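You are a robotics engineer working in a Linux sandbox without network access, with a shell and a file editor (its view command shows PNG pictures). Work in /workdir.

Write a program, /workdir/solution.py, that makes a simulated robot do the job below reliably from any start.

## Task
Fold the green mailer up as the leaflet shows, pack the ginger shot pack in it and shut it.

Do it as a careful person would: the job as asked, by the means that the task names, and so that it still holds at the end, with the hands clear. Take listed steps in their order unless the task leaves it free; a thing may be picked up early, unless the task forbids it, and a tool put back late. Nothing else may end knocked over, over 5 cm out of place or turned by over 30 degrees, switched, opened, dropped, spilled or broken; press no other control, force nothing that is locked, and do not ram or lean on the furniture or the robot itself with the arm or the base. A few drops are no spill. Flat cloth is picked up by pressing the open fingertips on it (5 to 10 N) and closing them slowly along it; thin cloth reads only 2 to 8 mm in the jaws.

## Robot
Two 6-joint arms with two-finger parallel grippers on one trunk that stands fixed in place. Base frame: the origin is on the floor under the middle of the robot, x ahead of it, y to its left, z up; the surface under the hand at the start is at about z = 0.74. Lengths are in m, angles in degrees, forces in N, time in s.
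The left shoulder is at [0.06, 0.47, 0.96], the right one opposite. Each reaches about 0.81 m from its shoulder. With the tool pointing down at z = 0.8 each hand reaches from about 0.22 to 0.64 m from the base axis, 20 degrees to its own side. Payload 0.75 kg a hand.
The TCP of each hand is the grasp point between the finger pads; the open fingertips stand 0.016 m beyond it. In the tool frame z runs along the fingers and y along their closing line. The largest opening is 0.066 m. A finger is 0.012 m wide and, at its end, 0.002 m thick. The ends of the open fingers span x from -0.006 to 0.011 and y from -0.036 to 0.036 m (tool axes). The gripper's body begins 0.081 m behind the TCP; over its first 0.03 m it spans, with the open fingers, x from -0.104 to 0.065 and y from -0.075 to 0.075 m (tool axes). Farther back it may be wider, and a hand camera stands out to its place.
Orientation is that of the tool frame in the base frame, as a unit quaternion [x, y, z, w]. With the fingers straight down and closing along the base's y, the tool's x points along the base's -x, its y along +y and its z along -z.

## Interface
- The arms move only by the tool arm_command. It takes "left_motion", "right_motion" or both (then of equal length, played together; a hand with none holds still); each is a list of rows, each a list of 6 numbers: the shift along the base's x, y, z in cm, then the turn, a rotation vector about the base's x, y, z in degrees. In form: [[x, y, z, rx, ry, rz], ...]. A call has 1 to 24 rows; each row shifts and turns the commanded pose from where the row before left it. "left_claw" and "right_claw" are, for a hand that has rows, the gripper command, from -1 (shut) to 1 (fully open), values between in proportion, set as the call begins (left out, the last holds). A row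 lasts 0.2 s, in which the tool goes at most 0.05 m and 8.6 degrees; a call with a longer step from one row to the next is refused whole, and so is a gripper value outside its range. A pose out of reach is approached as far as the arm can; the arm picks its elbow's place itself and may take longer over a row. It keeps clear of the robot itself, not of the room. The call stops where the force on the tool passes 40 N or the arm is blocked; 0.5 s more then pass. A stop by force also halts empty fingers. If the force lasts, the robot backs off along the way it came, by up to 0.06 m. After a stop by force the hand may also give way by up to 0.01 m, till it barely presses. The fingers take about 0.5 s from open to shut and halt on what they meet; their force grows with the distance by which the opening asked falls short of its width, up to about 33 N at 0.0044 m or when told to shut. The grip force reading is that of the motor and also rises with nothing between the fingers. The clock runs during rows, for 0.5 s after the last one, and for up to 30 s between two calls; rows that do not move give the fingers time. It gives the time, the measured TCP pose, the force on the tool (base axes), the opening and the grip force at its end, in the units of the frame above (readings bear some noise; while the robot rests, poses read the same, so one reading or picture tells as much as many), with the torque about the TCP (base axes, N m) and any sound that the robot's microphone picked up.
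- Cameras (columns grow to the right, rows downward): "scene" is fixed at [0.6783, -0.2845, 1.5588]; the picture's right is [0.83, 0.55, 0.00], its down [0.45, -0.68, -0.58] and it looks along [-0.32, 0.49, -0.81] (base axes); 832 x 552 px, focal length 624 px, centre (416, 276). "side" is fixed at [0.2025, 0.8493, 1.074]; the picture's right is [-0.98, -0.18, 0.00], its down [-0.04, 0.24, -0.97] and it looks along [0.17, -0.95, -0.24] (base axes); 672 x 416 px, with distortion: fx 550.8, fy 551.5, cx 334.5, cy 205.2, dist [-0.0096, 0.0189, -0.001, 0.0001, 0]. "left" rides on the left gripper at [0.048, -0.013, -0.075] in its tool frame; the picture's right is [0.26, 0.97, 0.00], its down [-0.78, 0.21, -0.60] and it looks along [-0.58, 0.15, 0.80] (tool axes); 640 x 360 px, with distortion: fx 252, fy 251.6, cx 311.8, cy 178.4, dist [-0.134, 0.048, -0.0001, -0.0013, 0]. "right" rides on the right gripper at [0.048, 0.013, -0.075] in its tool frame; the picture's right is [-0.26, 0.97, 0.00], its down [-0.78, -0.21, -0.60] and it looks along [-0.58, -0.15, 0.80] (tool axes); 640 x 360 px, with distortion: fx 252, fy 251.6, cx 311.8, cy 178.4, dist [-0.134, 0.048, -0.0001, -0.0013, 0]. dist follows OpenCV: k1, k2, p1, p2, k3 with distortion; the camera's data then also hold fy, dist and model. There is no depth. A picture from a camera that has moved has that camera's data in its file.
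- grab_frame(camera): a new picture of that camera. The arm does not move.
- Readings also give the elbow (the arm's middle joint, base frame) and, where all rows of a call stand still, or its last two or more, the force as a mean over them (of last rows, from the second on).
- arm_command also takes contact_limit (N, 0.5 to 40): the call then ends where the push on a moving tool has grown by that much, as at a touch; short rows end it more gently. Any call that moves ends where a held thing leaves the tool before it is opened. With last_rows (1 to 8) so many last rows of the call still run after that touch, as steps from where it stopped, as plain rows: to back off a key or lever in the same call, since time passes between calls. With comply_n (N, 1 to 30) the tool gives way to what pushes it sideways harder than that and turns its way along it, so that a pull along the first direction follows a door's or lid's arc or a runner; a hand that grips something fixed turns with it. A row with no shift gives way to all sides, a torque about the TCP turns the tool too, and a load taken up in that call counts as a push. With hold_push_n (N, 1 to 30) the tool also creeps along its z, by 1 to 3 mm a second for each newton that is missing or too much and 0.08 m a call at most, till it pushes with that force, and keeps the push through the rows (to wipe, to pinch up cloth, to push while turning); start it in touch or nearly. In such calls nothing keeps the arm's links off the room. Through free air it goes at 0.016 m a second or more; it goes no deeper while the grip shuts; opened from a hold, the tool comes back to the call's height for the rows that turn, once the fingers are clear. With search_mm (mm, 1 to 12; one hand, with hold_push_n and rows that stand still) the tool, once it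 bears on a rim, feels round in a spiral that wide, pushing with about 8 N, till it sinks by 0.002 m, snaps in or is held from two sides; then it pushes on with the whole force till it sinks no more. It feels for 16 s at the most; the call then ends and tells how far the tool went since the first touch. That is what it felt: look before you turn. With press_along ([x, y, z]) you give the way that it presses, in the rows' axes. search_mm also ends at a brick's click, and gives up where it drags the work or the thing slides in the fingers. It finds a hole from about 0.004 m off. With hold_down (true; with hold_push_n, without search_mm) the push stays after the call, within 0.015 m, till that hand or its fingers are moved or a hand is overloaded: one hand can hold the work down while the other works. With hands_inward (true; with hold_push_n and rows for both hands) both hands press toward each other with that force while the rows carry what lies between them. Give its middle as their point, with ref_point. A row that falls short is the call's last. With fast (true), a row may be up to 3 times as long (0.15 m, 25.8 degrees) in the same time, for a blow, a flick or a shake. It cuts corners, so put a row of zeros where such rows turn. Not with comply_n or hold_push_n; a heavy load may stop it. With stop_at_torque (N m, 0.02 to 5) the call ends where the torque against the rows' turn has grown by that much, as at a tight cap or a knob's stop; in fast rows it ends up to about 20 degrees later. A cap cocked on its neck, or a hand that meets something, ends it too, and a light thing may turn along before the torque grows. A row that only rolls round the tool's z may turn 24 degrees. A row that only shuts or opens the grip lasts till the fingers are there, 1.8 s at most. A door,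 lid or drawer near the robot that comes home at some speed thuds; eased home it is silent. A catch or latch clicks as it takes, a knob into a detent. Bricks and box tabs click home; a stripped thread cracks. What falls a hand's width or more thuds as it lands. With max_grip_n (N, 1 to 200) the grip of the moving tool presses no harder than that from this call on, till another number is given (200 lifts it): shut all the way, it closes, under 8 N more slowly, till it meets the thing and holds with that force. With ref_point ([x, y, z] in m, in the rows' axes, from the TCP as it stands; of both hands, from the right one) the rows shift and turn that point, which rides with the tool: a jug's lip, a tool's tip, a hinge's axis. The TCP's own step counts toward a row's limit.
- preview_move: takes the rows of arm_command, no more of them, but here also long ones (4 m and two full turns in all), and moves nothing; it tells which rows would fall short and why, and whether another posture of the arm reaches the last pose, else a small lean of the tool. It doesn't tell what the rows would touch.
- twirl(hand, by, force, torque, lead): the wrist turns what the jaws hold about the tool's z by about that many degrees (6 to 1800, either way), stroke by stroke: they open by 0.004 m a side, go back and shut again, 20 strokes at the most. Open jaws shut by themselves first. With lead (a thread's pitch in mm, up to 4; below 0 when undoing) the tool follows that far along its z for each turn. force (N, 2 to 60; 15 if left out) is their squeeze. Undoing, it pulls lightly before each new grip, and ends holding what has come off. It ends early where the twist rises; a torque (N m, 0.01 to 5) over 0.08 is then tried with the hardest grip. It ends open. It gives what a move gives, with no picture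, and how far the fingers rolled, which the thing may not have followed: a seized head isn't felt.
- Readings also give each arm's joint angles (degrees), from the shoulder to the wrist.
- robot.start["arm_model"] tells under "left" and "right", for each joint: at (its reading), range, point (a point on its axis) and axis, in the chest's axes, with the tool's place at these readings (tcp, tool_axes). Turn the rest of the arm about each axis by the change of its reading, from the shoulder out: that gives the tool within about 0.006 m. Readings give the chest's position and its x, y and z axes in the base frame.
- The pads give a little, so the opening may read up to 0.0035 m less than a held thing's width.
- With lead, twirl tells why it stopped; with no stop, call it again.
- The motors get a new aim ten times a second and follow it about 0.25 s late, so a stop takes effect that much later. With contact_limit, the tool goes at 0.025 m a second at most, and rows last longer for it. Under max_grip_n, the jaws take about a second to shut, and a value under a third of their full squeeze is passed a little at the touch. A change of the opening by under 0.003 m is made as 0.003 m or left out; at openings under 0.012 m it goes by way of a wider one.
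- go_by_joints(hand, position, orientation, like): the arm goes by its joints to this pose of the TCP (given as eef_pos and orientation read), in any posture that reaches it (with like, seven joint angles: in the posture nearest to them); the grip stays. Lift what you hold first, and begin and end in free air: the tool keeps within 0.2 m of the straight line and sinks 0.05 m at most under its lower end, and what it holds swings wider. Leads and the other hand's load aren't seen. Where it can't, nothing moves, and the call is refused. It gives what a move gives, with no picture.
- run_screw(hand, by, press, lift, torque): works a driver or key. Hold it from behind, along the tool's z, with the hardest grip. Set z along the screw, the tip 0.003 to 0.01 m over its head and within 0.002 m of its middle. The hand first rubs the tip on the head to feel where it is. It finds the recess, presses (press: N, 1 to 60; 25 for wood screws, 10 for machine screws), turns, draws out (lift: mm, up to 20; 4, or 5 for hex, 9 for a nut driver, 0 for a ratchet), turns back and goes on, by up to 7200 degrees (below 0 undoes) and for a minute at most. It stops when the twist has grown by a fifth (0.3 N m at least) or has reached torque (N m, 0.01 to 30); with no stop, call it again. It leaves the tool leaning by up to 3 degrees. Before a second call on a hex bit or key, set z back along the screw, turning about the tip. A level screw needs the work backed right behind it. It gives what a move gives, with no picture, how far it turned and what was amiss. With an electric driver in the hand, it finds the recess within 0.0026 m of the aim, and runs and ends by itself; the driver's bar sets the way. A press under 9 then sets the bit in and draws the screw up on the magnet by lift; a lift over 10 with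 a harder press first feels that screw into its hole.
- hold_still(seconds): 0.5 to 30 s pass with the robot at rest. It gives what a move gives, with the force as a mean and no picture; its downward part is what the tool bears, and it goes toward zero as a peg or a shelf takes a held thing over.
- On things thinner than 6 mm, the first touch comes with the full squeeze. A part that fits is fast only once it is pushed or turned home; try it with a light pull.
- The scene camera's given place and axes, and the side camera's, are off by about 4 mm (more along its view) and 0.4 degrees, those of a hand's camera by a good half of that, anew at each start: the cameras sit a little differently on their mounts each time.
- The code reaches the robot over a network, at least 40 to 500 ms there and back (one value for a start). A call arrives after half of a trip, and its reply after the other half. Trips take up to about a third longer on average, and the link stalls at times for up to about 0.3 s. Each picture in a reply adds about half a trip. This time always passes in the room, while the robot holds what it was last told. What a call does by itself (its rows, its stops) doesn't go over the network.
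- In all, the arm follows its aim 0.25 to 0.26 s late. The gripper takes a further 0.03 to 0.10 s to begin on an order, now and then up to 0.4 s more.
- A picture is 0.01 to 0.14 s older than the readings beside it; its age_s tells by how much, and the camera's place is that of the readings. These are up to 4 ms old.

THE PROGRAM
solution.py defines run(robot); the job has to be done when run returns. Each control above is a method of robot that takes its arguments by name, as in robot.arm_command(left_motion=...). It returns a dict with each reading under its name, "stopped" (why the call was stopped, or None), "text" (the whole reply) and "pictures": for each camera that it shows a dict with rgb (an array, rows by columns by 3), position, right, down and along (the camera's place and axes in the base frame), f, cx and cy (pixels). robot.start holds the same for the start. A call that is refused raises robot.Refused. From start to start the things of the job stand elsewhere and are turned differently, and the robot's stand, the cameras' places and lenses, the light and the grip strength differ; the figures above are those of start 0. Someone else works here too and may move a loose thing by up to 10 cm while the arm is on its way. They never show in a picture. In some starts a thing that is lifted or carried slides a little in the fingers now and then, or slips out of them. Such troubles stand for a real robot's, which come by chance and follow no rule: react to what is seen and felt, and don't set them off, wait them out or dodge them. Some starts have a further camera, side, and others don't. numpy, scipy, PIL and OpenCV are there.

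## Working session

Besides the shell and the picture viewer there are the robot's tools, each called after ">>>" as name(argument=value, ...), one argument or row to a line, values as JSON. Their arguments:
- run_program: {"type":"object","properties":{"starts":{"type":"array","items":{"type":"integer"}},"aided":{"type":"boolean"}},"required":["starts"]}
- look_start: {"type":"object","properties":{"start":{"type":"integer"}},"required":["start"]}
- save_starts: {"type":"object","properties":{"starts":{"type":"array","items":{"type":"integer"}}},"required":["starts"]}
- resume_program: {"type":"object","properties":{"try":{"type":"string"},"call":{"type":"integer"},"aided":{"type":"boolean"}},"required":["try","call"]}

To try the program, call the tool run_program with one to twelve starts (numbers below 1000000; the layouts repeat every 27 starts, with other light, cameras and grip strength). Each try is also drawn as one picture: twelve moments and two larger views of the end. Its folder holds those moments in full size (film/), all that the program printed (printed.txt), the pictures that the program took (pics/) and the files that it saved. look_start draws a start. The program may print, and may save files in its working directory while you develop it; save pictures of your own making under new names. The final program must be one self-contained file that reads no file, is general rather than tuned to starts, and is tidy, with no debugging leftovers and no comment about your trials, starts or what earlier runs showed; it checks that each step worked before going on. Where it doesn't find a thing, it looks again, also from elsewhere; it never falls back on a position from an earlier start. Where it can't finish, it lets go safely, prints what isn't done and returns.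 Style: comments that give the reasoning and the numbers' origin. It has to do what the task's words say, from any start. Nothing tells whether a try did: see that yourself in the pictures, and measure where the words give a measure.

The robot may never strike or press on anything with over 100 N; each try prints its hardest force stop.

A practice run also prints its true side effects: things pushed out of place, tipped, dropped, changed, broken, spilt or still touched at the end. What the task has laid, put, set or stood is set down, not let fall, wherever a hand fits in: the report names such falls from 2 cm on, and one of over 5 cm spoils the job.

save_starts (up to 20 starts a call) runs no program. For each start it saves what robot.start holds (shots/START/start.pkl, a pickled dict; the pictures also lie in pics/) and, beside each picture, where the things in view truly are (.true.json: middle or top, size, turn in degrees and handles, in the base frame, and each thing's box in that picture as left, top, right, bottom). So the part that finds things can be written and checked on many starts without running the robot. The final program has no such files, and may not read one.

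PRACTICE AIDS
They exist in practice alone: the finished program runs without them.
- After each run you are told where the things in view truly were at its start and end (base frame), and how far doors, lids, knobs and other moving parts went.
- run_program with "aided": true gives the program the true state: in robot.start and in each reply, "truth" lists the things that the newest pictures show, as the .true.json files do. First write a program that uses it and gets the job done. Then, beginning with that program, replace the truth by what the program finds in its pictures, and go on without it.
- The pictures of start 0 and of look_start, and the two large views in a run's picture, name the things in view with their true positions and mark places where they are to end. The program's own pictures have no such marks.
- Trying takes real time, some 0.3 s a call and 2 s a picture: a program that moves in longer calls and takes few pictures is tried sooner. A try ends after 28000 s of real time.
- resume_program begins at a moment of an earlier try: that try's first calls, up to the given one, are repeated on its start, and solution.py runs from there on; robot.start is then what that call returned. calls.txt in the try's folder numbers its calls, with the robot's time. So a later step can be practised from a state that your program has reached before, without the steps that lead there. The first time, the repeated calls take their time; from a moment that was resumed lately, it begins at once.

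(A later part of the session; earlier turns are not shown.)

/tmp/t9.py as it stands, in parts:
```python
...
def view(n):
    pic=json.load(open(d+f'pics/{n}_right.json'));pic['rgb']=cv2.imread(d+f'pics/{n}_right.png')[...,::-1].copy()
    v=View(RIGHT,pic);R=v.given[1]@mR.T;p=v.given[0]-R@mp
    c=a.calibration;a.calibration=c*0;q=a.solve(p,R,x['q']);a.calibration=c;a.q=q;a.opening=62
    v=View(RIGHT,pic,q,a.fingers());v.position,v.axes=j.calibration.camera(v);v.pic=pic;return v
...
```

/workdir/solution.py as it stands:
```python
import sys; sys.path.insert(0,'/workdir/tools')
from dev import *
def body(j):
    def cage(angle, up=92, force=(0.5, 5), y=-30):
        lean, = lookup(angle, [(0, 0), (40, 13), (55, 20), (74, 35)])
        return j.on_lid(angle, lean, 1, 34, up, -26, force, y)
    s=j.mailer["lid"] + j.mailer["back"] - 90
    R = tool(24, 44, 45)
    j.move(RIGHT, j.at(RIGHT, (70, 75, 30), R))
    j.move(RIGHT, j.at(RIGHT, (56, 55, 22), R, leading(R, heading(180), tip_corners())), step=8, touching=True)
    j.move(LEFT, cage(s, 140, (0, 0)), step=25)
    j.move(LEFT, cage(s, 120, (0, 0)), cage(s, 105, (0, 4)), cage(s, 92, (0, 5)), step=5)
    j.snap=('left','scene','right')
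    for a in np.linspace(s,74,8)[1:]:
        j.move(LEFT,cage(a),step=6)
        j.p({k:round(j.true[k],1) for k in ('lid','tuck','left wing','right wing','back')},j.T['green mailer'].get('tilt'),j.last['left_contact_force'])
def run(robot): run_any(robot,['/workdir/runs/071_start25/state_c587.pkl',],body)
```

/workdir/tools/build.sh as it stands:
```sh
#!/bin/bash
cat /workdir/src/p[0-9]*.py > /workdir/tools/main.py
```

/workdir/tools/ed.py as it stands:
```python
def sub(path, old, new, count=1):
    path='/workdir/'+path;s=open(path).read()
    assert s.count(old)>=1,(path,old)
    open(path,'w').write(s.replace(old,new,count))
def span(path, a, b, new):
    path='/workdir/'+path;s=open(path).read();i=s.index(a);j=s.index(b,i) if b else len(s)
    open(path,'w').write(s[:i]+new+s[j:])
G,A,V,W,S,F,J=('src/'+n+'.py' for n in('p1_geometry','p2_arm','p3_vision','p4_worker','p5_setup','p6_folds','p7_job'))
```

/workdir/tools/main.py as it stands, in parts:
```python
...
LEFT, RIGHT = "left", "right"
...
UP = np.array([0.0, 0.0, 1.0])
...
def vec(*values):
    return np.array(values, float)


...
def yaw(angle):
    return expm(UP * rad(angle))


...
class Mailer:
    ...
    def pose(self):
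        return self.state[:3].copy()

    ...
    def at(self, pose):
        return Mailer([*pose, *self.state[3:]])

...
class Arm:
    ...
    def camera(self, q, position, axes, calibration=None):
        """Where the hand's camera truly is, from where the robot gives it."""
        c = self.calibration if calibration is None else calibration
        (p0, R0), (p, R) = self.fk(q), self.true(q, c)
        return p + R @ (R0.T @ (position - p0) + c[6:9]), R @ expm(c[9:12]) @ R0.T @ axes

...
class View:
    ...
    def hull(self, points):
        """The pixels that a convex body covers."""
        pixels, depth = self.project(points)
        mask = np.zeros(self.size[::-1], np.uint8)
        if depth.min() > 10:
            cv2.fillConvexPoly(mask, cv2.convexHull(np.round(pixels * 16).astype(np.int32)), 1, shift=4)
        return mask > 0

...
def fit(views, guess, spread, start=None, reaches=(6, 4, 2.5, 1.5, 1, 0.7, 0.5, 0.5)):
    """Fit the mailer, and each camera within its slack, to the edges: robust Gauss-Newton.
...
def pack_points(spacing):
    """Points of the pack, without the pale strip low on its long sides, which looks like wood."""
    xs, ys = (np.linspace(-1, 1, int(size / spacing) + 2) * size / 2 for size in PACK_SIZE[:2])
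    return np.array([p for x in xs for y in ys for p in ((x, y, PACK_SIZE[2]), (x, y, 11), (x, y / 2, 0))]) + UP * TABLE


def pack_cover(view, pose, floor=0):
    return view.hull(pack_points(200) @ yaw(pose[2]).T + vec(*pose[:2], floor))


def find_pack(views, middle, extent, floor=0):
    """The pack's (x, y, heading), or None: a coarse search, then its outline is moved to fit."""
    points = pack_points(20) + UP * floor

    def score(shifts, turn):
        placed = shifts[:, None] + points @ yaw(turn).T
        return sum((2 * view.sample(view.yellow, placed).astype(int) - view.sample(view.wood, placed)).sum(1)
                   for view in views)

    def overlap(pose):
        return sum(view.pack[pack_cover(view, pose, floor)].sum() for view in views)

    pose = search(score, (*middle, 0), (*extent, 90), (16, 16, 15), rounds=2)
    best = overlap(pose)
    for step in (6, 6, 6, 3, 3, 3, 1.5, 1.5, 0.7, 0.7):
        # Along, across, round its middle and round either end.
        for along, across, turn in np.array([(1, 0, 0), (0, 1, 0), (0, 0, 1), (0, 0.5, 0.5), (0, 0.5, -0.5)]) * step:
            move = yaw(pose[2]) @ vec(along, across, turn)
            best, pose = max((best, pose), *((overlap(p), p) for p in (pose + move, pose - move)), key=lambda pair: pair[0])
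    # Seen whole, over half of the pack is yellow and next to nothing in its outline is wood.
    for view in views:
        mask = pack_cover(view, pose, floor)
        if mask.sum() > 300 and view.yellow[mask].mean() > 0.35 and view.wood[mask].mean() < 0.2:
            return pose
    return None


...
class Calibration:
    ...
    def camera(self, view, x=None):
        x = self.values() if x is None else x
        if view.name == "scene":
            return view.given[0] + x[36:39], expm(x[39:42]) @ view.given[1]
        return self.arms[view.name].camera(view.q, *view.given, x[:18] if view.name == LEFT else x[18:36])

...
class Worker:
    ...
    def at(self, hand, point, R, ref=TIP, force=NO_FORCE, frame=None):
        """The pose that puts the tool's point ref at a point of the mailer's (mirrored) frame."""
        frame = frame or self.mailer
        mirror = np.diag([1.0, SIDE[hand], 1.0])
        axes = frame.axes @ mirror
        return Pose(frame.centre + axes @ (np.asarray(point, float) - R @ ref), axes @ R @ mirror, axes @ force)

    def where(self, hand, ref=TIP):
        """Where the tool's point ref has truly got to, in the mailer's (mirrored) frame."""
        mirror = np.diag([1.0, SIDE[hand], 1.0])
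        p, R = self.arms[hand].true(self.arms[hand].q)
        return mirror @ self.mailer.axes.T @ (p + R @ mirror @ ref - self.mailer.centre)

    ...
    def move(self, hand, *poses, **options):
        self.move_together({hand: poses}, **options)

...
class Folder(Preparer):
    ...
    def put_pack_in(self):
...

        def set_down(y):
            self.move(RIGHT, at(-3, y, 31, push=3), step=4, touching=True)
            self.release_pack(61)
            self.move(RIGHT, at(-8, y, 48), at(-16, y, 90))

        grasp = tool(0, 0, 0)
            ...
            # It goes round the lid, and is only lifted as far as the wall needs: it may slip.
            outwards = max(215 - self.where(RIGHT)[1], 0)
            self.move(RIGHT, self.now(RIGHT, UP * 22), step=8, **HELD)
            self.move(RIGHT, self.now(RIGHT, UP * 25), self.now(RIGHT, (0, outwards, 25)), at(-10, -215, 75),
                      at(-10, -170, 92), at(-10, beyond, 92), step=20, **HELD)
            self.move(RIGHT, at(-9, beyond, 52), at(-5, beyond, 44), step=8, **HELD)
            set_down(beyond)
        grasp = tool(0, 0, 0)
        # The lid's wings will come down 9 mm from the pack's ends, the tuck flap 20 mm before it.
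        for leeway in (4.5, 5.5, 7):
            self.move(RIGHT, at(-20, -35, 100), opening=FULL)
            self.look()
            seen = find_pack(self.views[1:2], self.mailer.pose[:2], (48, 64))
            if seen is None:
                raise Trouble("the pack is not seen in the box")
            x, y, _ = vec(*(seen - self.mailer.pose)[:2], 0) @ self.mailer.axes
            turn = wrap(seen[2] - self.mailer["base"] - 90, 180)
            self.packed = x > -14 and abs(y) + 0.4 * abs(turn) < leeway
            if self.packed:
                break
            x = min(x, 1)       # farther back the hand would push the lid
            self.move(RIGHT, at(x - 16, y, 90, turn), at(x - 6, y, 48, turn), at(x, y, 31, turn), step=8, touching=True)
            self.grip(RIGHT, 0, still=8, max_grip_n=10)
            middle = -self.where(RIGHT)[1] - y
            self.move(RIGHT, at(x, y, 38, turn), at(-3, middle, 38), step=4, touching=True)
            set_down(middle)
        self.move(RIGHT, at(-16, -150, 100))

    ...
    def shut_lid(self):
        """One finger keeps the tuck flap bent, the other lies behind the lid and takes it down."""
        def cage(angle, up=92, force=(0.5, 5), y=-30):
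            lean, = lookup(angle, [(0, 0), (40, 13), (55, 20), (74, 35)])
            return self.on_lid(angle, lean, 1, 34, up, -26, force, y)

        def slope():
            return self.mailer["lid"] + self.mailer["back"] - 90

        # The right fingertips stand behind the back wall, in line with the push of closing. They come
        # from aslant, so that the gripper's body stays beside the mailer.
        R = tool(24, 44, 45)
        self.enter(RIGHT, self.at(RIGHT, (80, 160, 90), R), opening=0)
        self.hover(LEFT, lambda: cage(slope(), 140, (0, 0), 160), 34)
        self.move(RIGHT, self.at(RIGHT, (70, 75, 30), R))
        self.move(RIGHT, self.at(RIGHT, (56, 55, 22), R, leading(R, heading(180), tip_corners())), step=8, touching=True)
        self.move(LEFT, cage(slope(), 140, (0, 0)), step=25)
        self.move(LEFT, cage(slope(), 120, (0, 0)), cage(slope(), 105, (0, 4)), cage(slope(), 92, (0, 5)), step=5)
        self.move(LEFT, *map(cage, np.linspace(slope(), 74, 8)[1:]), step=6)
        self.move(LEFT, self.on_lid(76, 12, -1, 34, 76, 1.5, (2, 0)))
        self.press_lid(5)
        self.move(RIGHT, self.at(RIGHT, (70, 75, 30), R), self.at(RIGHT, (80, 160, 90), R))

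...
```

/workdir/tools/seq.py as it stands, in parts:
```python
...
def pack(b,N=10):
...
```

```bash
cd /workdir; python3 - <<'E'
import sys; sys.path.insert(0,'/workdir/tools')
from ed import *
sub(V,'''def pack_cover(view, pose, floor=0):
    return view.hull(pack_points(200) @ yaw(pose[2]).T + vec(*pose[:2], floor))


def find_pack(views, middle, extent, floor=0):
    """The pack's (x, y, heading), or None: a coarse search, then its outline is moved to fit."""
    points = pack_points(20) + UP * floor
''','''def pack_cover(view, pose):
    return view.hull(pack_points(200) @ yaw(pose[2]).T + vec(*pose[:2], 0))


def find_pack(views, middle, extent):
    """The pack's (x, y, heading), or None: a coarse search, then its outline is moved to fit."""
    points = pack_points(20)
''')
sub(V,"view.pack[pack_cover(view, pose, floor)].sum()","view.pack[pack_cover(view, pose)].sum()")
sub(V,"        mask = pack_cover(view, pose, floor)\n","        mask = pack_cover(view, pose)\n")
sub(F,'''        def set_down(y):
            self.move(RIGHT, at(-3, y, 31, push=3), step=4, touching=True)
''','''        def set_down(y):
            # The loaded arm comes to rest a few mm beside its aim, so the aim is moved by as much.
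            y -= np.clip(-self.where(RIGHT)[1] - y, -5, 5)
            self.move(RIGHT, at(-4, y, 40), at(-3, y, 31, push=3), step=4, touching=True)
''')
sub(F,'''        # The lid's wings will come down 9 mm from the pack's ends, the tuck flap 20 mm before it.
        for leeway in (4.5, 5.5, 7):
''','''        # The lid's wings will come down 4.5 mm from the pack's ends, the tuck flap 20 mm before it.
        for leeway in (2.5, 3, 3.5):
''')
sub(F,'''            x, y, _ = vec(*(seen - self.mailer.pose)[:2], 0) @ self.mailer.axes
''','''            # It stands a card's thickness higher than on the table, and so seems 2.5 mm farther from the camera.
            x, y, _ = vec(*(seen - self.mailer.pose)[:2], 0) @ self.mailer.axes - (0, 2.5, 0)
''')
sub(F,"self.move(RIGHT, at(x, y, 38, turn), at(-3, middle, 38), step=4, touching=True)","self.move(RIGHT, at(x, y, 42, turn), at(-4, middle, 42), step=4, touching=True)")
sub(F,'''        self.move(LEFT, *map(cage, np.linspace(slope(), 74, 8)[1:]), step=6)
''','''        # In two goes, so that a wing which lands on a wall is noticed before the push has grown.
        for angles in (np.linspace(slope(), 54, 6)[1:], (64, 74)):
            self.move(LEFT, *map(cage, angles), step=6)
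''')
E
tools/build.sh; cp tools/main.py solution.py; python3 -c "import solution"; sed -n '/def put_pack_in/,/def hold_tuck/p' solution.py
```

```text
    def put_pack_in(self):
        """Set the pack down in the middle of the box, and take it again for as long as it lies askew."""
        def at(x, y, z, turn=0, push=0):
            # The hand is tilted towards the front, since the lid stands where the gripper's body would be.
            R = self.mailer.axes @ yaw(turn) @ expm(rad([0, 15 / grasp[2, 2], 0])) @ yaw(-90) @ grasp
            return Pose(self.mailer.centre + self.mailer.axes @ vec(x, y, z) - R @ TIP, R, -UP * push)

        def set_down(y):
            # The loaded arm comes to rest a few mm beside its aim, so the aim is moved by as much.
            y -= np.clip(-self.where(RIGHT)[1] - y, -5, 5)
            self.move(RIGHT, at(-4, y, 40), at(-3, y, 31, push=3), step=4, touching=True)
            self.release_pack(61)
            self.move(RIGHT, at(-8, y, 48), at(-16, y, 90))

        grasp = tool(0, 0, 0)
        if self.pack_in_box():
            self.enter(RIGHT, at(-16, -150, 100), opening=FULL)
        else:
            grasp, beyond = self.take_pack()
            # It goes round the lid, and is only lifted as far as the wall needs: it may slip.
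            outwards = max(215 - self.where(RIGHT)[1], 0)
            self.move(RIGHT, self.now(RIGHT, UP * 22), step=8, **HELD)
            self.move(RIGHT, self.now(RIGHT, UP * 25), self.now(RIGHT, (0, outwards, 25)), at(-10, -215, 75),
                      at(-10, -170, 92), at(-10, beyond, 92), step=20, **HELD)
            self.move(RIGHT, at(-9, beyond, 52), at(-5, beyond, 44), step=8, **HELD)
            set_down(beyond)
        grasp = tool(0, 0, 0)
        # The lid's wings will come down 4.5 mm from the pack's ends, the tuck flap 20 mm before it.
        for leeway in (2.5, 3, 3.5):
            self.move(RIGHT, at(-20, -35, 100), opening=FULL)
            self.look()
            seen = find_pack(self.views[1:2], self.mailer.pose[:2], (48, 64))
            if seen is None:
                raise Trouble("the pack is not seen in the box")
            # It stands a card's thickness higher than on the table, and so seems 2.5 mm farther from the camera.
            x, y, _ = vec(*(seen - self.mailer.pose)[:2], 0) @ self.mailer.axes - (0, 2.5, 0)
            turn = wrap(seen[2] - self.mailer["base"] - 90, 180)
            self.packed = x > -14 and abs(y) + 0.4 * abs(turn) < leeway
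            if self.packed:
                break
            x = min(x, 1)       # farther back the hand would push the lid
            self.move(RIGHT, at(x - 16, y, 90, turn), at(x - 6, y, 48, turn), at(x, y, 31, turn), step=8, touching=True)
            self.grip(RIGHT, 0, still=8, max_grip_n=10)
            middle = -self.where(RIGHT)[1] - y
            self.move(RIGHT, at(x, y, 42, turn), at(-4, middle, 42), step=4, touching=True)
            set_down(middle)
        self.move(RIGHT, at(-16, -150, 100))

    def hold_tuck(self, hand):
```

>>> run_program(
  starts=[108,110,115,119,120,122,123,124,125,126,128,129],
)

```text
start 108: the program ran to its end; ended at 1243 s after 642 calls; force stops 0; side effects: none; picture: runs/073_start108/film.png
truly, at the start (base frame, m): green mailer middle [0.283, 0.094, 0.741], turned -70.0 degrees; ginger shot pack middle [0.393, -0.127, 0.758], turned 5.0 degrees; green mailer inside top [0.287, 0.096, 0.743], turned -70.0 degrees; green mailer right inner wall middle [0.341, -0.062, 0.741], turned to 0.0 degrees (shut 90.0, open 0.0); green mailer right wall top middle [0.332, -0.037, 0.741], turned to 0.0 degrees (shut 90.0, open 0.0); green mailer right outer wall middle [0.322, -0.011, 0.741], turned to 0.0 degrees (shut 90.0, open 0.0); green mailer right front ear middle [0.25, -0.032, 0.741], turned to -0.0 degrees (shut 90.0, open 0.0); green mailer right back ear middle [0.391, 0.02, 0.741], turned to 0.0 degrees (shut 90.0, open 0.0); kale wad middle [0.381, -0.25, 0.764], turned -85.0 degrees; green mailer right lid wing middle [0.459, 0.059, 0.741], turned to 0.0 degrees (shut 90.0, open 0.0); pineapple cube middle [0.31, -0.275, 0.764], turned -111.0 degrees; green mailer front wall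 middle [0.211, 0.068, 0.741], turned to 0.0 degrees (shut 90.0, open 0.0); green mailer back wall middle [0.355, 0.121, 0.741], turned to -0.0 degrees (shut 90.0, open 0.0); green mailer left back ear middle [0.316, 0.221, 0.741], turned to 0.0 degrees (shut 90.0, open 0.0); kale wad middle [0.377, -0.307, 0.764], turned -98.0 degrees; green mailer left outer wall middle [0.244, 0.2, 0.741], turned to -0.0 degrees (shut 90.0, open 0.0)
truly, at the end (base frame, m): green mailer middle [0.363, 0.002, 0.741], turned -95.0 degrees; ginger shot pack middle [0.367, 0.0, 0.761], turned 85.0 degrees; green mailer inside top [0.367, 0.002, 0.743], turned -95.0 degrees; kale wad middle [0.381, -0.25, 0.764], turned -85.0 degrees; pineapple cube middle [0.31, -0.275, 0.764], turned -111.0 degrees; green mailer left wall top middle [0.37, 0.087, 0.79], turned to 87.8 degrees (shut 90.0, open 0.0); green mailer right wall top middle [0.355, -0.083, 0.789], turned to 92.5 degrees (shut 90.0, open 0.0); kale wad middle [0.377, -0.307, 0.764], turned -98.0 degrees; green mailer left outer wall middle [0.37, 0.09, 0.766], turned to 89.4 degrees (shut 90.0, open 0.0); green mailer right outer wall middle [0.355, -0.086, 0.766], turned to 89.4 degrees (shut 90.0, open 0.0); green mailer left front ear middle [0.34, 0.09, 0.764], turned to 89.4 degrees (shut 90.0, open 0.0); green mailer left inner wall middle [0.37, 0.083, 0.766], turned to 91.3 degrees (shut 90.0, open 0.0); green mailer right back ear middle [0.385, -0.085, 0.764], turned to 89.5 degrees (shut 90.0, open 0.0); green mailer right inner wall middle [0.356, -0.079, 0.766], turned to 86.6 degrees (shut 90.0, open 0.0); green mailer left lid wing middle [0.369, 0.075, 0.77], turned to 102.0 degrees (shut 90.0, open 0.0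); green mailer right front ear middle [0.325, -0.08, 0.764], turned to 89.4 degrees (shut 90.0, open 0.0)
truly, parts that move: green mailer right inner wall turns from 90 (shut) to 0 (open) degrees: 0 at the start, 0 to 99.8 on the way, 86.6 at the end; green mailer right wall top turns from 90 (shut) to 0 (open) degrees: 0 at the start, -0.2 to 99 on the way, 92.5 at the end; green mailer right outer wall turns from 90 (shut) to 0 (open) degrees: 0 at the start, 0 to 90.7 on the way, 89.4 at the end; green mailer right front ear turns from 90 (shut) to 0 (open) degrees: -0 at the start, -15.6 to 147 on the way, 89.4 at the end; green mailer right back ear turns from 90 (shut) to 0 (open) degrees: 0 at the start, -18.4 to 149 on the way, 89.5 at the end; green mailer right lid wing turns from 90 (shut) to 0 (open) degrees: 0 at the start, 0 to 172 on the way, 103.4 at the end; green mailer front wall turns from 90 (shut) to 0 (open) degrees: 0 at the start, 0 to 141.8 on the way, 89.2 at the end; green mailer back wall turns from 90 (shut) to 0 (open) degrees: -0 at the start, -0 to 144.4 on the way, 91.3 at the end
The mailer is folded, packed and shut.

start 110: the program ran to its end; ended at 1295 s after 622 calls; force stops 0; side effects: none; picture: runs/073_start110/film.png
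truly, at the start (base frame, m): green mailer middle [0.34, 0.206, 0.741], turned -69.0 degrees; ginger shot pack middle [0.368, -0.099, 0.758], turned -158.0 degrees; green mailer inside top [0.344, 0.208, 0.743], turned -69.0 degrees; green mailer right front ear middle [0.307, 0.079, 0.741], turned to -0.0 degrees (shut 90.0, open 0.0); green mailer right inner wall middle [0.399, 0.05, 0.741], turned to 0.0 degrees (shut 90.0, open 0.0); green mailer right wall top middle [0.389, 0.075, 0.741], turned to 0.0 degrees (shut 90.0, open 0.0); green mailer right outer wall middle [0.38, 0.101, 0.741], turned to 0.0 degrees (shut 90.0, open 0.0); green mailer front wall middle [0.269, 0.179, 0.741], turned to 0.0 degrees (shut 90.0, open 0.0); kale wad middle [0.381, -0.2, 0.764], turned -85.0 degrees; pineapple cube middle [0.31, -0.225, 0.764], turned -111.0 degrees; green mailer right back ear middle [0.448, 0.132, 0.741], turned to 0.0 degrees (shut 90.0, open 0.0); green mailer left back ear middle [0.372, 0.333, 0.741], turned to 0.0 degrees (shut 90.0, open 0.0); green mailer left outer wall middle [0.3, 0.312, 0.741], turned to -0.0 degrees (shut 90.0, open 0.0); green mailer left wall top middle [0.291, 0.337, 0.741], turned to 0.0 degrees (shut 90.0, open 0.0); green mailer left inner wall middle [0.281, 0.362, 0.741], turned to 0.0 degrees (shut 90.0, open 0.0); green mailer left lid wing middle [0.45, 0.348, 0.741], turned to 0.0 degrees (shut 90.0, open 0.0)
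truly, at the end (base frame, m): green mailer middle [0.355, 0.008, 0.741], turned -93.0 degrees; ginger shot pack middle [0.353, 0.01, 0.761], turned -92.0 degrees; green mailer inside top [0.359, 0.007, 0.743], turned -93.0 degrees; kale wad middle [0.381, -0.2, 0.764], turned -85.0 degrees; pineapple cube middle [0.31, -0.225, 0.764], turned -111.0 degrees; kale wad middle [0.377, -0.257, 0.764], turned -98.0 degrees; pineapple cube middle [0.305, -0.285, 0.764], turned -97.0 degrees; green mailer left wall top middle [0.359, 0.093, 0.789], turned to 92.8 degrees (shut 90.0, open 0.0); green mailer right wall top middle [0.35, -0.077, 0.789], turned to 93.3 degrees (shut 90.0, open 0.0); small chopping board middle [0.345, -0.285, 0.746], turned -90.0 degrees; green mailer right outer wall middle [0.35, -0.081, 0.766], turned to 89.4 degrees (shut 90.0, open 0.0); green mailer left outer wall middle [0.359, 0.096, 0.766], turned to 89.4 degrees (shut 90.0, open 0.0); kale wad middle [0.385, -0.315, 0.764], turned -110.0 degrees; green mailer left front ear middle [0.329, 0.094, 0.764], turned to 89.4 degrees (shut 90.0, open 0.0); green mailer left inner wall middle [0.359, 0.089, 0.766], turned to 86.4 degrees (shut 90.0, open 0.0); green mailer right inner wall middle [0.351, -0.074, 0.765], turned to 85.9 degrees (shut 90.0, open 0.0)
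truly, parts that move: green mailer right front ear turns from 90 (shut) to 0 (open) degrees: -0 at the start, -9.5 to 147.5 on the way, 89.4 at the end; green mailer right inner wall turns from 90 (shut) to 0 (open) degrees: 0 at the start, 0 to 109.1 on the way, 85.9 at the end; green mailer right wall top turns from 90 (shut) to 0 (open) degrees: 0 at the start, -0.2 to 99.2 on the way, 93.3 at the end; green mailer right outer wall turns from 90 (shut) to 0 (open) degrees: 0 at the start, 0 to 90.5 on the way, 89.4 at the end; green mailer front wall turns from 90 (shut) to 0 (open) degrees: 0 at the start, 0 to 139.1 on the way, 89 at the end; green mailer right back ear turns from 90 (shut) to 0 (open) degrees: 0 at the start, -21.8 to 148.8 on the way, 89.5 at the end; green mailer left back ear turns from 90 (shut) to 0 (open) degrees: 0 at the start, -21.8 to 146.9 on the way, 89.5 at the end; green mailer left outer wall turns from 90 (shut) to 0 (open) degrees: -0 at the start, -0 to 90.6 on the way, 89.4 at the end
The mailer is folded, packed and shut.

start 115: the program ran to its end; ended at 1200 s after 628 calls; force stops 0; side effects: none; picture: runs/073_start115/film.png
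truly, at the start (base frame, m): green mailer middle [0.268, 0.012, 0.741], turned -127.0 degrees; ginger shot pack middle [0.409, -0.276, 0.758], turned 163.0 degrees; green mailer inside top [0.271, 0.009, 0.743], turned -127.0 degrees; green mailer left outer wall middle [0.336, 0.101, 0.741], turned to -0.0 degrees (shut 90.0, open 0.0); green mailer front wall middle [0.207, 0.058, 0.741], turned to 0.0 degrees (shut 90.0, open 0.0); green mailer back wall middle [0.328, -0.035, 0.741], turned to -0.0 degrees (shut 90.0, open 0.0); green mailer left wall top middle [0.353, 0.123, 0.741], turned to 0.0 degrees (shut 90.0, open 0.0); green mailer left front ear middle [0.273, 0.143, 0.741], turned to -0.0 degrees (shut 90.0, open 0.0); green mailer left back ear middle [0.393, 0.051, 0.741], turned to 0.0 degrees (shut 90.0, open 0.0); green mailer left inner wall middle [0.369, 0.144, 0.741], turned to 0.0 degrees (shut 90.0, open 0.0); green mailer right lid wing middle [0.332, -0.156, 0.741], turned to 0.0 degrees (shut 90.0, open 0.0); kale wad middle [0.381, -0.4, 0.764], turned -85.0 degrees; green mailer right outer wall middle [0.199, -0.078, 0.741], turned to -0.0 degrees (shut 90.0, open 0.0); green mailer lid middle [0.388, -0.081, 0.741], turned to -0.0 degrees (shut 90.0, open 0.0); green mailer left lid wing middle [0.446, -0.007, 0.741], turned to 0.0 degrees (shut 90.0, open 0.0); green mailer right front ear middle [0.142, -0.028, 0.741], turned to -0.0 degrees (shut 90.0, open 0.0)
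truly, at the end (base frame, m): green mailer middle [0.359, 0.007, 0.741], turned -95.0 degrees; ginger shot pack middle [0.362, 0.005, 0.761], turned -96.0 degrees; green mailer inside top [0.363, 0.007, 0.743], turned -95.0 degrees; green mailer right wall top middle [0.351, -0.078, 0.789], turned to 94.2 degrees (shut 90.0, open 0.0); green mailer left wall top middle [0.367, 0.092, 0.789], turned to 89.3 degrees (shut 90.0, open 0.0); green mailer right outer wall middle [0.351, -0.081, 0.766], turned to 89.4 degrees (shut 90.0, open 0.0); green mailer left outer wall middle [0.367, 0.095, 0.766], turned to 89.4 degrees (shut 90.0, open 0.0); green mailer left front ear middle [0.336, 0.095, 0.764], turned to 89.4 degrees (shut 90.0, open 0.0); green mailer right back ear middle [0.38, -0.08, 0.763], turned to 89.5 degrees (shut 90.0, open 0.0); green mailer right inner wall middle [0.351, -0.074, 0.765], turned to 84.9 degrees (shut 90.0, open 0.0); green mailer left inner wall middle [0.366, 0.088, 0.766], turned to 89.8 degrees (shut 90.0, open 0.0); green mailer right lid wing middle [0.352, -0.066, 0.77], turned to 103.4 degrees (shut 90.0, open 0.0); green mailer right front ear middle [0.321, -0.075, 0.764], turned to 89.4 degrees (shut 90.0, open 0.0); green mailer left lid wing middle [0.365, 0.08, 0.77], turned to 101.6 degrees (shut 90.0, open 0.0); green mailer left back ear middle [0.396, 0.089, 0.763], turned to 89.5 degrees (shut 90.0, open 0.0); green mailer lid middle [0.359, 0.007, 0.787], turned to 91.1 degrees (shut 90.0, open 0.0)
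truly, parts that move: green mailer left outer wall turns from 90 (shut) to 0 (open) degrees: -0 at the start, -0 to 90.6 on the way, 89.4 at the end; green mailer front wall turns from 90 (shut) to 0 (open) degrees: 0 at the start, 0 to 141 on the way, 89 at the end; green mailer back wall turns from 90 (shut) to 0 (open) degrees: -0 at the start, -0 to 143 on the way, 91.5 at the end; green mailer left wall top turns from 90 (shut) to 0 (open) degrees: 0 at the start, 0 to 99.7 on the way, 89.3 at the end; green mailer left front ear turns from 90 (shut) to 0 (open) degrees: -0 at the start, -13.6 to 146.7 on the way, 89.4 at the end; green mailer left back ear turns from 90 (shut) to 0 (open) degrees: 0 at the start, -14.6 to 151.6 on the way, 89.5 at the end; green mailer left inner wall turns from 90 (shut) to 0 (open) degrees: 0 at the start, 0 to 99.6 on the way, 89.8 at the end; green mailer right lid wing turns from 90 (shut) to 0 (open) degrees: 0 at the start, 0 to 172 on the way, 103.4 at the end
The mailer is folded, packed and shut.

start 119: the program ran to its end; ended at 1164 s after 623 calls; force stops 0; side effects: none; picture: runs/073_start119/film.png
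truly, at the start (base frame, m): green mailer middle [0.383, 0.127, 0.741], turned -67.0 degrees; ginger shot pack middle [0.661, -0.173, 0.758], turned 0.0 degrees; green mailer inside top [0.387, 0.128, 0.743], turned -67.0 degrees; small mixer base middle [0.375, -0.675, 0.758], turned -90.0 degrees; green mailer left back ear middle [0.41, 0.255, 0.741], turned to 0.0 degrees (shut 90.0, open 0.0); green mailer left wall top middle [0.328, 0.255, 0.741], turned to 0.0 degrees (shut 90.0, open 0.0); green mailer left outer wall middle [0.339, 0.23, 0.741], turned to -0.0 degrees (shut 90.0, open 0.0); drying rest middle [0.415, -0.79, 0.747], turned -90.0 degrees; green mailer left inner wall middle [0.317, 0.28, 0.741], turned to 0.0 degrees (shut 90.0, open 0.0); green mailer left lid wing middle [0.486, 0.274, 0.741], turned to 0.0 degrees (shut 90.0, open 0.0); green mailer back wall middle [0.454, 0.157, 0.741], turned to -0.0 degrees (shut 90.0, open 0.0); green mailer left front ear middle [0.272, 0.196, 0.741], turned to -0.0 degrees (shut 90.0, open 0.0); travel blender motor middle [0.535, -0.54, 0.791], turned -90.0 degrees; green mailer lid middle [0.522, 0.187, 0.741], turned to -0.0 degrees (shut 90.0, open 0.0); green mailer front wall middle [0.313, 0.097, 0.741], turned to 0.0 degrees (shut 90.0, open 0.0); green mailer tuck flap middle [0.588, 0.215, 0.741], turned to 0.0 degrees (shut 90.0, open 0.0)
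truly, at the end (base frame, m): green mailer middle [0.365, 0.001, 0.741], turned -94.0 degrees; ginger shot pack middle [0.366, 0.0, 0.761], turned 84.0 degrees; green mailer inside top [0.369, 0.001, 0.743], turned -94.0 degrees; pineapple cube middle [0.41, -0.275, 0.764], turned -111.0 degrees; green mailer right wall top middle [0.359, -0.084, 0.789], turned to 91.4 degrees (shut 90.0, open 0.0); green mailer left wall top middle [0.371, 0.086, 0.789], turned to 91.7 degrees (shut 90.0, open 0.0); green mailer right outer wall middle [0.359, -0.087, 0.766], turned to 89.4 degrees (shut 90.0, open 0.0); green mailer left outer wall middle [0.371, 0.09, 0.766], turned to 89.4 degrees (shut 90.0, open 0.0); green mailer left front ear middle [0.34, 0.088, 0.764], turned to 89.4 degrees (shut 90.0, open 0.0); green mailer right back ear middle [0.388, -0.086, 0.764], turned to 89.5 degrees (shut 90.0, open 0.0); green mailer right inner wall middle [0.359, -0.08, 0.766], turned to 87.7 degrees (shut 90.0, open 0.0); green mailer left inner wall middle [0.37, 0.083, 0.766], turned to 87.4 degrees (shut 90.0, open 0.0); kale wad middle [0.481, -0.25, 0.764], turned -85.0 degrees; green mailer right front ear middle [0.329, -0.081, 0.764], turned to 89.4 degrees (shut 90.0, open 0.0); green mailer right lid wing middle [0.36, -0.072, 0.77], turned to 103.4 degrees (shut 90.0, open 0.0); green mailer left lid wing middle [0.37, 0.075, 0.77], turned to 101.5 degrees (shut 90.0, open 0.0)
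truly, parts that move: green mailer left back ear turns from 90 (shut) to 0 (open) degrees: 0 at the start, -21.7 to 147.1 on the way, 89.5 at the end; green mailer left wall top turns from 90 (shut) to 0 (open) degrees: 0 at the start, 0 to 99.4 on the way, 91.7 at the end; green mailer left outer wall turns from 90 (shut) to 0 (open) degrees: -0 at the start, -0 to 90.6 on the way, 89.4 at the end; green mailer left inner wall turns from 90 (shut) to 0 (open) degrees: 0 at the start, 0 to 108.2 on the way, 87.4 at the end; green mailer left lid wing turns from 90 (shut) to 0 (open) degrees: 0 at the start, 0 to 172 on the way, 101.5 at the end; green mailer back wall turns from 90 (shut) to 0 (open) degrees: -0 at the start, -0 to 145.6 on the way, 91.2 at the end; green mailer left front ear turns from 90 (shut) to 0 (open) degrees: -0 at the start, -9.9 to 146 on the way, 89.4 at the end; green mailer lid turns from 90 (shut) to 0 (open) degrees: -0 at the start, -4.7 to 91.4 on the way, 91.4 at the end
The mailer is folded, packed and shut.

start 120: the program ran to its end; ended at 1142 s after 630 calls; force stops 0; side effects: none; picture: runs/073_start120/film.png
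truly, at the start (base frame, m): green mailer middle [0.324, 0.113, 0.741], turned -63.0 degrees; ginger shot pack middle [0.34, -0.195, 0.758], turned 172.0 degrees; green mailer inside top [0.328, 0.115, 0.743], turned -63.0 degrees; green mailer left back ear middle [0.342, 0.243, 0.741], turned to 0.0 degrees (shut 90.0, open 0.0); green mailer back wall middle [0.392, 0.148, 0.741], turned to -0.0 degrees (shut 90.0, open 0.0); green mailer left lid wing middle [0.417, 0.267, 0.741], turned to 0.0 degrees (shut 90.0, open 0.0); green mailer left outer wall middle [0.273, 0.213, 0.741], turned to -0.0 degrees (shut 90.0, open 0.0); green mailer lid middle [0.459, 0.182, 0.741], turned to -0.0 degrees (shut 90.0, open 0.0); green mailer left wall top middle [0.26, 0.237, 0.741], turned to 0.0 degrees (shut 90.0, open 0.0); green mailer right inner wall middle [0.401, -0.035, 0.741], turned to 0.0 degrees (shut 90.0, open 0.0); green mailer right front ear middle [0.307, -0.017, 0.741], turned to -0.0 degrees (shut 90.0, open 0.0); green mailer left inner wall middle [0.248, 0.261, 0.741], turned to 0.0 degrees (shut 90.0, open 0.0); green mailer right wall top middle [0.389, -0.011, 0.741], turned to 0.0 degrees (shut 90.0, open 0.0); green mailer right outer wall middle [0.376, 0.013, 0.741], turned to -0.0 degrees (shut 90.0, open 0.0); green mailer tuck flap middle [0.522, 0.215, 0.741], turned to 0.0 degrees (shut 90.0, open 0.0); green mailer left front ear middle [0.208, 0.174, 0.741], turned to -0.0 degrees (shut 90.0, open 0.0)
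truly, at the end (base frame, m): green mailer middle [0.37, 0.003, 0.741], turned -93.0 degrees; ginger shot pack middle [0.373, 0.003, 0.761], turned -93.0 degrees; green mailer inside top [0.374, 0.003, 0.743], turned -93.0 degrees; green mailer left wall top middle [0.374, 0.089, 0.789], turned to 91.3 degrees (shut 90.0, open 0.0); green mailer right wall top middle [0.366, -0.082, 0.789], turned to 94.3 degrees (shut 90.0, open 0.0); green mailer right outer wall middle [0.366, -0.085, 0.766], turned to 89.4 degrees (shut 90.0, open 0.0); green mailer left outer wall middle [0.374, 0.092, 0.766], turned to 89.4 degrees (shut 90.0, open 0.0); green mailer left front ear middle [0.344, 0.09, 0.764], turned to 89.4 degrees (shut 90.0, open 0.0); green mailer left inner wall middle [0.374, 0.085, 0.766], turned to 87.8 degrees (shut 90.0, open 0.0); green mailer right inner wall middle [0.366, -0.078, 0.765], turned to 84.9 degrees (shut 90.0, open 0.0); green mailer right front ear middle [0.336, -0.08, 0.764], turned to 89.4 degrees (shut 90.0, open 0.0); green mailer right back ear middle [0.396, -0.083, 0.764], turned to 89.5 degrees (shut 90.0, open 0.0); green mailer left lid wing middle [0.374, 0.077, 0.77], turned to 102.0 degrees (shut 90.0, open 0.0); green mailer right lid wing middle [0.367, -0.069, 0.77], turned to 103.4 degrees (shut 90.0, open 0.0); green mailer left back ear middle [0.404, 0.087, 0.764], turned to 89.5 degrees (shut 90.0, open 0.0); kale wad middle [0.381, -0.35, 0.764], turned -85.0 degrees
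truly, parts that move: green mailer left back ear turns from 90 (shut) to 0 (open) degrees: 0 at the start, -21.7 to 145.9 on the way, 89.5 at the end; green mailer back wall turns from 90 (shut) to 0 (open) degrees: -0 at the start, -0 to 145.6 on the way, 91.3 at the end; green mailer left lid wing turns from 90 (shut) to 0 (open) degrees: 0 at the start, 0 to 172 on the way, 102 at the end; green mailer left outer wall turns from 90 (shut) to 0 (open) degrees: -0 at the start, -0 to 90.6 on the way, 89.4 at the end; green mailer lid turns from 90 (shut) to 0 (open) degrees: -0 at the start, -1.8 to 91.3 on the way, 91.3 at the end; green mailer left wall top turns from 90 (shut) to 0 (open) degrees: 0 at the start, 0 to 99.3 on the way, 91.3 at the end; green mailer right inner wall turns from 90 (shut) to 0 (open) degrees: 0 at the start, 0 to 99.7 on the way, 84.9 at the end; green mailer right front ear turns from 90 (shut) to 0 (open) degrees: -0 at the start, -15 to 148.2 on the way, 89.4 at the end
The mailer is folded, packed and shut.

start 122: the program ran to its end; ended at 1099 s after 590 calls; force stops 0; side effects: none; picture: runs/073_start122/film.png
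truly, at the start (base frame, m): green mailer middle [0.332, -0.045, 0.741], turned -83.0 degrees; ginger shot pack middle [0.639, -0.229, 0.758], turned -149.0 degrees; green mailer inside top [0.336, -0.044, 0.743], turned -83.0 degrees; green mailer left outer wall middle [0.319, 0.067, 0.741], turned to -0.0 degrees (shut 90.0, open 0.0); green mailer left back ear middle [0.395, 0.071, 0.741], turned to 0.0 degrees (shut 90.0, open 0.0); green mailer left wall top middle [0.316, 0.094, 0.741], turned to 0.0 degrees (shut 90.0, open 0.0); green mailer left inner wall middle [0.313, 0.121, 0.741], turned to 0.0 degrees (shut 90.0, open 0.0); green mailer right inner wall middle [0.351, -0.21, 0.741], turned to 0.0 degrees (shut 90.0, open 0.0); green mailer right wall top middle [0.348, -0.184, 0.741], turned to 0.0 degrees (shut 90.0, open 0.0); green mailer left front ear middle [0.245, 0.054, 0.741], turned to -0.0 degrees (shut 90.0, open 0.0); green mailer back wall middle [0.408, -0.036, 0.741], turned to -0.0 degrees (shut 90.0, open 0.0); green mailer right outer wall middle [0.345, -0.156, 0.741], turned to 0.0 degrees (shut 90.0, open 0.0); green mailer left lid wing middle [0.473, 0.066, 0.741], turned to 0.0 degrees (shut 90.0, open 0.0); pineapple cube middle [0.41, -0.375, 0.764], turned -111.0 degrees; green mailer right front ear middle [0.27, -0.16, 0.741], turned to -0.0 degrees (shut 90.0, open 0.0); green mailer front wall middle [0.257, -0.053, 0.741], turned to 0.0 degrees (shut 90.0, open 0.0)
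truly, at the end (base frame, m): green mailer middle [0.356, 0.011, 0.741], turned -96.0 degrees; ginger shot pack middle [0.358, 0.01, 0.761], turned -95.0 degrees; green mailer inside top [0.36, 0.011, 0.743], turned -96.0 degrees; green mailer right wall top middle [0.347, -0.073, 0.789], turned to 94.1 degrees (shut 90.0, open 0.0); green mailer left wall top middle [0.366, 0.096, 0.789], turned to 94.2 degrees (shut 90.0, open 0.0); green mailer right outer wall middle [0.346, -0.077, 0.766], turned to 89.4 degrees (shut 90.0, open 0.0); green mailer left outer wall middle [0.366, 0.1, 0.766], turned to 89.4 degrees (shut 90.0, open 0.0); green mailer left front ear middle [0.336, 0.099, 0.764], turned to 89.4 degrees (shut 90.0, open 0.0); green mailer right back ear middle [0.376, -0.076, 0.764], turned to 89.5 degrees (shut 90.0, open 0.0); green mailer right inner wall middle [0.347, -0.069, 0.765], turned to 85.0 degrees (shut 90.0, open 0.0); green mailer left inner wall middle [0.365, 0.092, 0.765], turned to 84.9 degrees (shut 90.0, open 0.0); green mailer right lid wing middle [0.348, -0.061, 0.77], turned to 103.3 degrees (shut 90.0, open 0.0); green mailer left lid wing middle [0.364, 0.085, 0.77], turned to 101.6 degrees (shut 90.0, open 0.0); green mailer right front ear middle [0.317, -0.07, 0.764], turned to 89.4 degrees (shut 90.0, open 0.0); green mailer left back ear middle [0.395, 0.093, 0.764], turned to 89.5 degrees (shut 90.0, open 0.0); pineapple cube middle [0.41, -0.375, 0.764], turned -111.0 degrees
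truly, parts that move: green mailer left outer wall turns from 90 (shut) to 0 (open) degrees: -0 at the start, -0 to 90.6 on the way, 89.4 at the end; green mailer left back ear turns from 90 (shut) to 0 (open) degrees: 0 at the start, -21.4 to 146.8 on the way, 89.5 at the end; green mailer left wall top turns from 90 (shut) to 0 (open) degrees: 0 at the start, 0 to 99.9 on the way, 94.2 at the end; green mailer left inner wall turns from 90 (shut) to 0 (open) degrees: 0 at the start, 0 to 99.8 on the way, 84.9 at the end; green mailer right inner wall turns from 90 (shut) to 0 (open) degrees: 0 at the start, 0 to 99.3 on the way, 85 at the end; green mailer right wall top turns from 90 (shut) to 0 (open) degrees: 0 at the start, -0.2 to 99.1 on the way, 94.1 at the end; green mailer left front ear turns from 90 (shut) to 0 (open) degrees: -0 at the start, -12.2 to 143.8 on the way, 89.4 at the end; green mailer back wall turns from 90 (shut) to 0 (open) degrees: -0 at the start, -0 to 145.5 on the way, 91.3 at the end
The mailer is folded, packed and shut.

start 123: the program ran to its end; ended at 1276 s after 652 calls; force stops 0; side effects: none; picture: runs/073_start123/film.png
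truly, at the start (base frame, m): green mailer middle [0.388, 0.069, 0.741], turned -118.0 degrees; ginger shot pack middle [0.48, -0.217, 0.758], turned 104.0 degrees; green mailer inside top [0.392, 0.068, 0.743], turned -118.0 degrees; green mailer right back ear middle [0.403, -0.061, 0.741], turned to 0.0 degrees (shut 90.0, open 0.0); green mailer right lid wing middle [0.478, -0.086, 0.741], turned to 0.0 degrees (shut 90.0, open 0.0); green mailer right inner wall middle [0.309, -0.077, 0.741], turned to 0.0 degrees (shut 90.0, open 0.0); green mailer right wall top middle [0.322, -0.054, 0.741], turned to 0.0 degrees (shut 90.0, open 0.0); green mailer right outer wall middle [0.335, -0.03, 0.741], turned to 0.0 degrees (shut 90.0, open 0.0); green mailer back wall middle [0.456, 0.033, 0.741], turned to -0.0 degrees (shut 90.0, open 0.0); green mailer lid middle [0.521, -0.002, 0.741], turned to -0.0 degrees (shut 90.0, open 0.0); kale wad middle [0.431, -0.35, 0.764], turned -85.0 degrees; green mailer right front ear middle [0.271, 0.01, 0.741], turned to -0.0 degrees (shut 90.0, open 0.0); green mailer tuck flap middle [0.584, -0.036, 0.741], turned to 0.0 degrees (shut 90.0, open 0.0); pineapple cube middle [0.36, -0.375, 0.764], turned -111.0 degrees; green mailer front wall middle [0.321, 0.106, 0.741], turned to 0.0 degrees (shut 90.0, open 0.0); kale wad middle [0.427, -0.407, 0.764], turned -98.0 degrees
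truly, at the end (base frame, m): green mailer middle [0.358, 0.0, 0.741], turned -96.0 degrees; ginger shot pack middle [0.362, -0.002, 0.761], turned 85.0 degrees; green mailer inside top [0.362, 0.0, 0.743], turned -96.0 degrees; green mailer right wall top middle [0.35, -0.085, 0.789], turned to 94.5 degrees (shut 90.0, open 0.0); green mailer left wall top middle [0.367, 0.085, 0.789], turned to 94.4 degrees (shut 90.0, open 0.0); green mailer right outer wall middle [0.349, -0.088, 0.766], turned to 89.4 degrees (shut 90.0, open 0.0); green mailer left outer wall middle [0.367, 0.088, 0.766], turned to 89.4 degrees (shut 90.0, open 0.0); green mailer right back ear middle [0.379, -0.088, 0.764], turned to 89.5 degrees (shut 90.0, open 0.0); green mailer left front ear middle [0.337, 0.088, 0.764], turned to 89.4 degrees (shut 90.0, open 0.0); green mailer right inner wall middle [0.35, -0.081, 0.765], turned to 84.6 degrees (shut 90.0, open 0.0); green mailer left inner wall middle [0.366, 0.081, 0.765], turned to 84.7 degrees (shut 90.0, open 0.0); green mailer right lid wing middle [0.351, -0.073, 0.77], turned to 103.4 degrees (shut 90.0, open 0.0); green mailer right front ear middle [0.32, -0.082, 0.764], turned to 89.4 degrees (shut 90.0, open 0.0); green mailer left lid wing middle [0.366, 0.073, 0.77], turned to 101.7 degrees (shut 90.0, open 0.0); green mailer left back ear middle [0.396, 0.082, 0.764], turned to 89.5 degrees (shut 90.0, open 0.0); kale wad middle [0.431, -0.35, 0.764], turned -85.0 degrees
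truly, parts that move: green mailer right back ear turns from 90 (shut) to 0 (open) degrees: 0 at the start, -11.1 to 152 on the way, 89.5 at the end; green mailer right lid wing turns from 90 (shut) to 0 (open) degrees: 0 at the start, 0 to 172 on the way, 103.4 at the end; green mailer right inner wall turns from 90 (shut) to 0 (open) degrees: 0 at the start, 0 to 100.2 on the way, 84.6 at the end; green mailer right wall top turns from 90 (shut) to 0 (open) degrees: 0 at the start, -0.2 to 98.2 on the way, 94.5 at the end; green mailer right outer wall turns from 90 (shut) to 0 (open) degrees: 0 at the start, 0 to 90.5 on the way, 89.4 at the end; green mailer back wall turns from 90 (shut) to 0 (open) degrees: -0 at the start, -0 to 141.3 on the way, 91.3 at the end; green mailer lid turns from 90 (shut) to 0 (open) degrees: -0 at the start, -1.8 to 91.4 on the way, 91.4 at the end; green mailer right front ear turns from 90 (shut) to 0 (open) degrees: -0 at the start, -12.5 to 147.8 on the way, 89.4 at the end
The mailer is folded, packed and shut.

start 124: the program ran to its end; ended at 1110 s after 636 calls; force stops 0; side effects: none; picture: runs/073_start124/film.png
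truly, at the start (base frame, m): green mailer middle [0.362, -0.028, 0.741], turned -96.0 degrees; ginger shot pack middle [0.538, -0.243, 0.758], turned -98.0 degrees; green mailer inside top [0.366, -0.028, 0.743], turned -96.0 degrees; kale wad middle [0.381, -0.35, 0.764], turned -85.0 degrees; green mailer left wall top middle [0.377, 0.112, 0.741], turned to 0.0 degrees (shut 90.0, open 0.0); green mailer left outer wall middle [0.374, 0.084, 0.741], turned to -0.0 degrees (shut 90.0, open 0.0); green mailer left inner wall middle [0.38, 0.138, 0.741], turned to 0.0 degrees (shut 90.0, open 0.0); kale wad middle [0.377, -0.407, 0.764], turned -98.0 degrees; green mailer left front ear middle [0.299, 0.087, 0.741], turned to -0.0 degrees (shut 90.0, open 0.0); kale wad middle [0.385, -0.465, 0.764], turned -110.0 degrees; green mailer left back ear middle [0.448, 0.071, 0.741], turned to 0.0 degrees (shut 90.0, open 0.0); pineapple cube middle [0.31, -0.375, 0.764], turned -111.0 degrees; small chopping board middle [0.345, -0.435, 0.746], turned -90.0 degrees; green mailer front wall middle [0.286, -0.02, 0.741], turned to 0.0 degrees (shut 90.0, open 0.0); pineapple cube middle [0.305, -0.435, 0.764], turned -97.0 degrees; ginger nub middle [0.381, -0.52, 0.763], turned -82.0 degrees
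truly, at the end (base frame, m): green mailer middle [0.356, 0.001, 0.741], turned -95.0 degrees; ginger shot pack middle [0.36, 0.001, 0.761], turned -97.0 degrees; green mailer inside top [0.36, 0.001, 0.743], turned -95.0 degrees; green mailer right wall top middle [0.348, -0.084, 0.789], turned to 94.0 degrees (shut 90.0, open 0.0); green mailer left wall top middle [0.364, 0.086, 0.789], turned to 92.3 degrees (shut 90.0, open 0.0); green mailer right outer wall middle [0.347, -0.087, 0.766], turned to 89.4 degrees (shut 90.0, open 0.0); green mailer left outer wall middle [0.364, 0.089, 0.766], turned to 89.4 degrees (shut 90.0, open 0.0); green mailer right back ear middle [0.377, -0.087, 0.764], turned to 89.5 degrees (shut 90.0, open 0.0); green mailer left front ear middle [0.334, 0.089, 0.764], turned to 89.4 degrees (shut 90.0, open 0.0); green mailer right inner wall middle [0.348, -0.08, 0.765], turned to 85.1 degrees (shut 90.0, open 0.0); green mailer right lid wing middle [0.349, -0.072, 0.77], turned to 103.3 degrees (shut 90.0, open 0.0); green mailer right front ear middle [0.317, -0.081, 0.764], turned to 89.4 degrees (shut 90.0, open 0.0); green mailer left inner wall middle [0.363, 0.082, 0.766], turned to 86.9 degrees (shut 90.0, open 0.0); green mailer left lid wing middle [0.363, 0.074, 0.77], turned to 101.3 degrees (shut 90.0, open 0.0); green mailer left back ear middle [0.393, 0.083, 0.764], turned to 89.5 degrees (shut 90.0, open 0.0); kale wad middle [0.381, -0.35, 0.764], turned -85.0 degrees
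truly, parts that move: green mailer left wall top turns from 90 (shut) to 0 (open) degrees: 0 at the start, 0 to 99.3 on the way, 92.3 at the end; green mailer left outer wall turns from 90 (shut) to 0 (open) degrees: -0 at the start, -0 to 90.6 on the way, 89.4 at the end; green mailer left inner wall turns from 90 (shut) to 0 (open) degrees: 0 at the start, 0 to 107.5 on the way, 86.9 at the end; green mailer left front ear turns from 90 (shut) to 0 (open) degrees: -0 at the start, -10 to 142.6 on the way, 89.4 at the end; green mailer left back ear turns from 90 (shut) to 0 (open) degrees: 0 at the start, -8.8 to 149.4 on the way, 89.5 at the end; green mailer front wall turns from 90 (shut) to 0 (open) degrees: 0 at the start, 0 to 139.3 on the way, 89.2 at the end; green mailer right inner wall turns from 90 (shut) to 0 (open) degrees: 0 at the start, 0 to 105.2 on the way, 85.1 at the end; green mailer right wall top turns from 90 (shut) to 0 (open) degrees: 0 at the start, -0.2 to 95 on the way, 94 at the end
While putting the pack in: the right hand has not got to where it was sent.
The mailer is folded, packed and shut.

start 125: the program ran to its end; ended at 1232 s after 640 calls; force stops 0; side effects: none; picture: runs/073_start125/film.png
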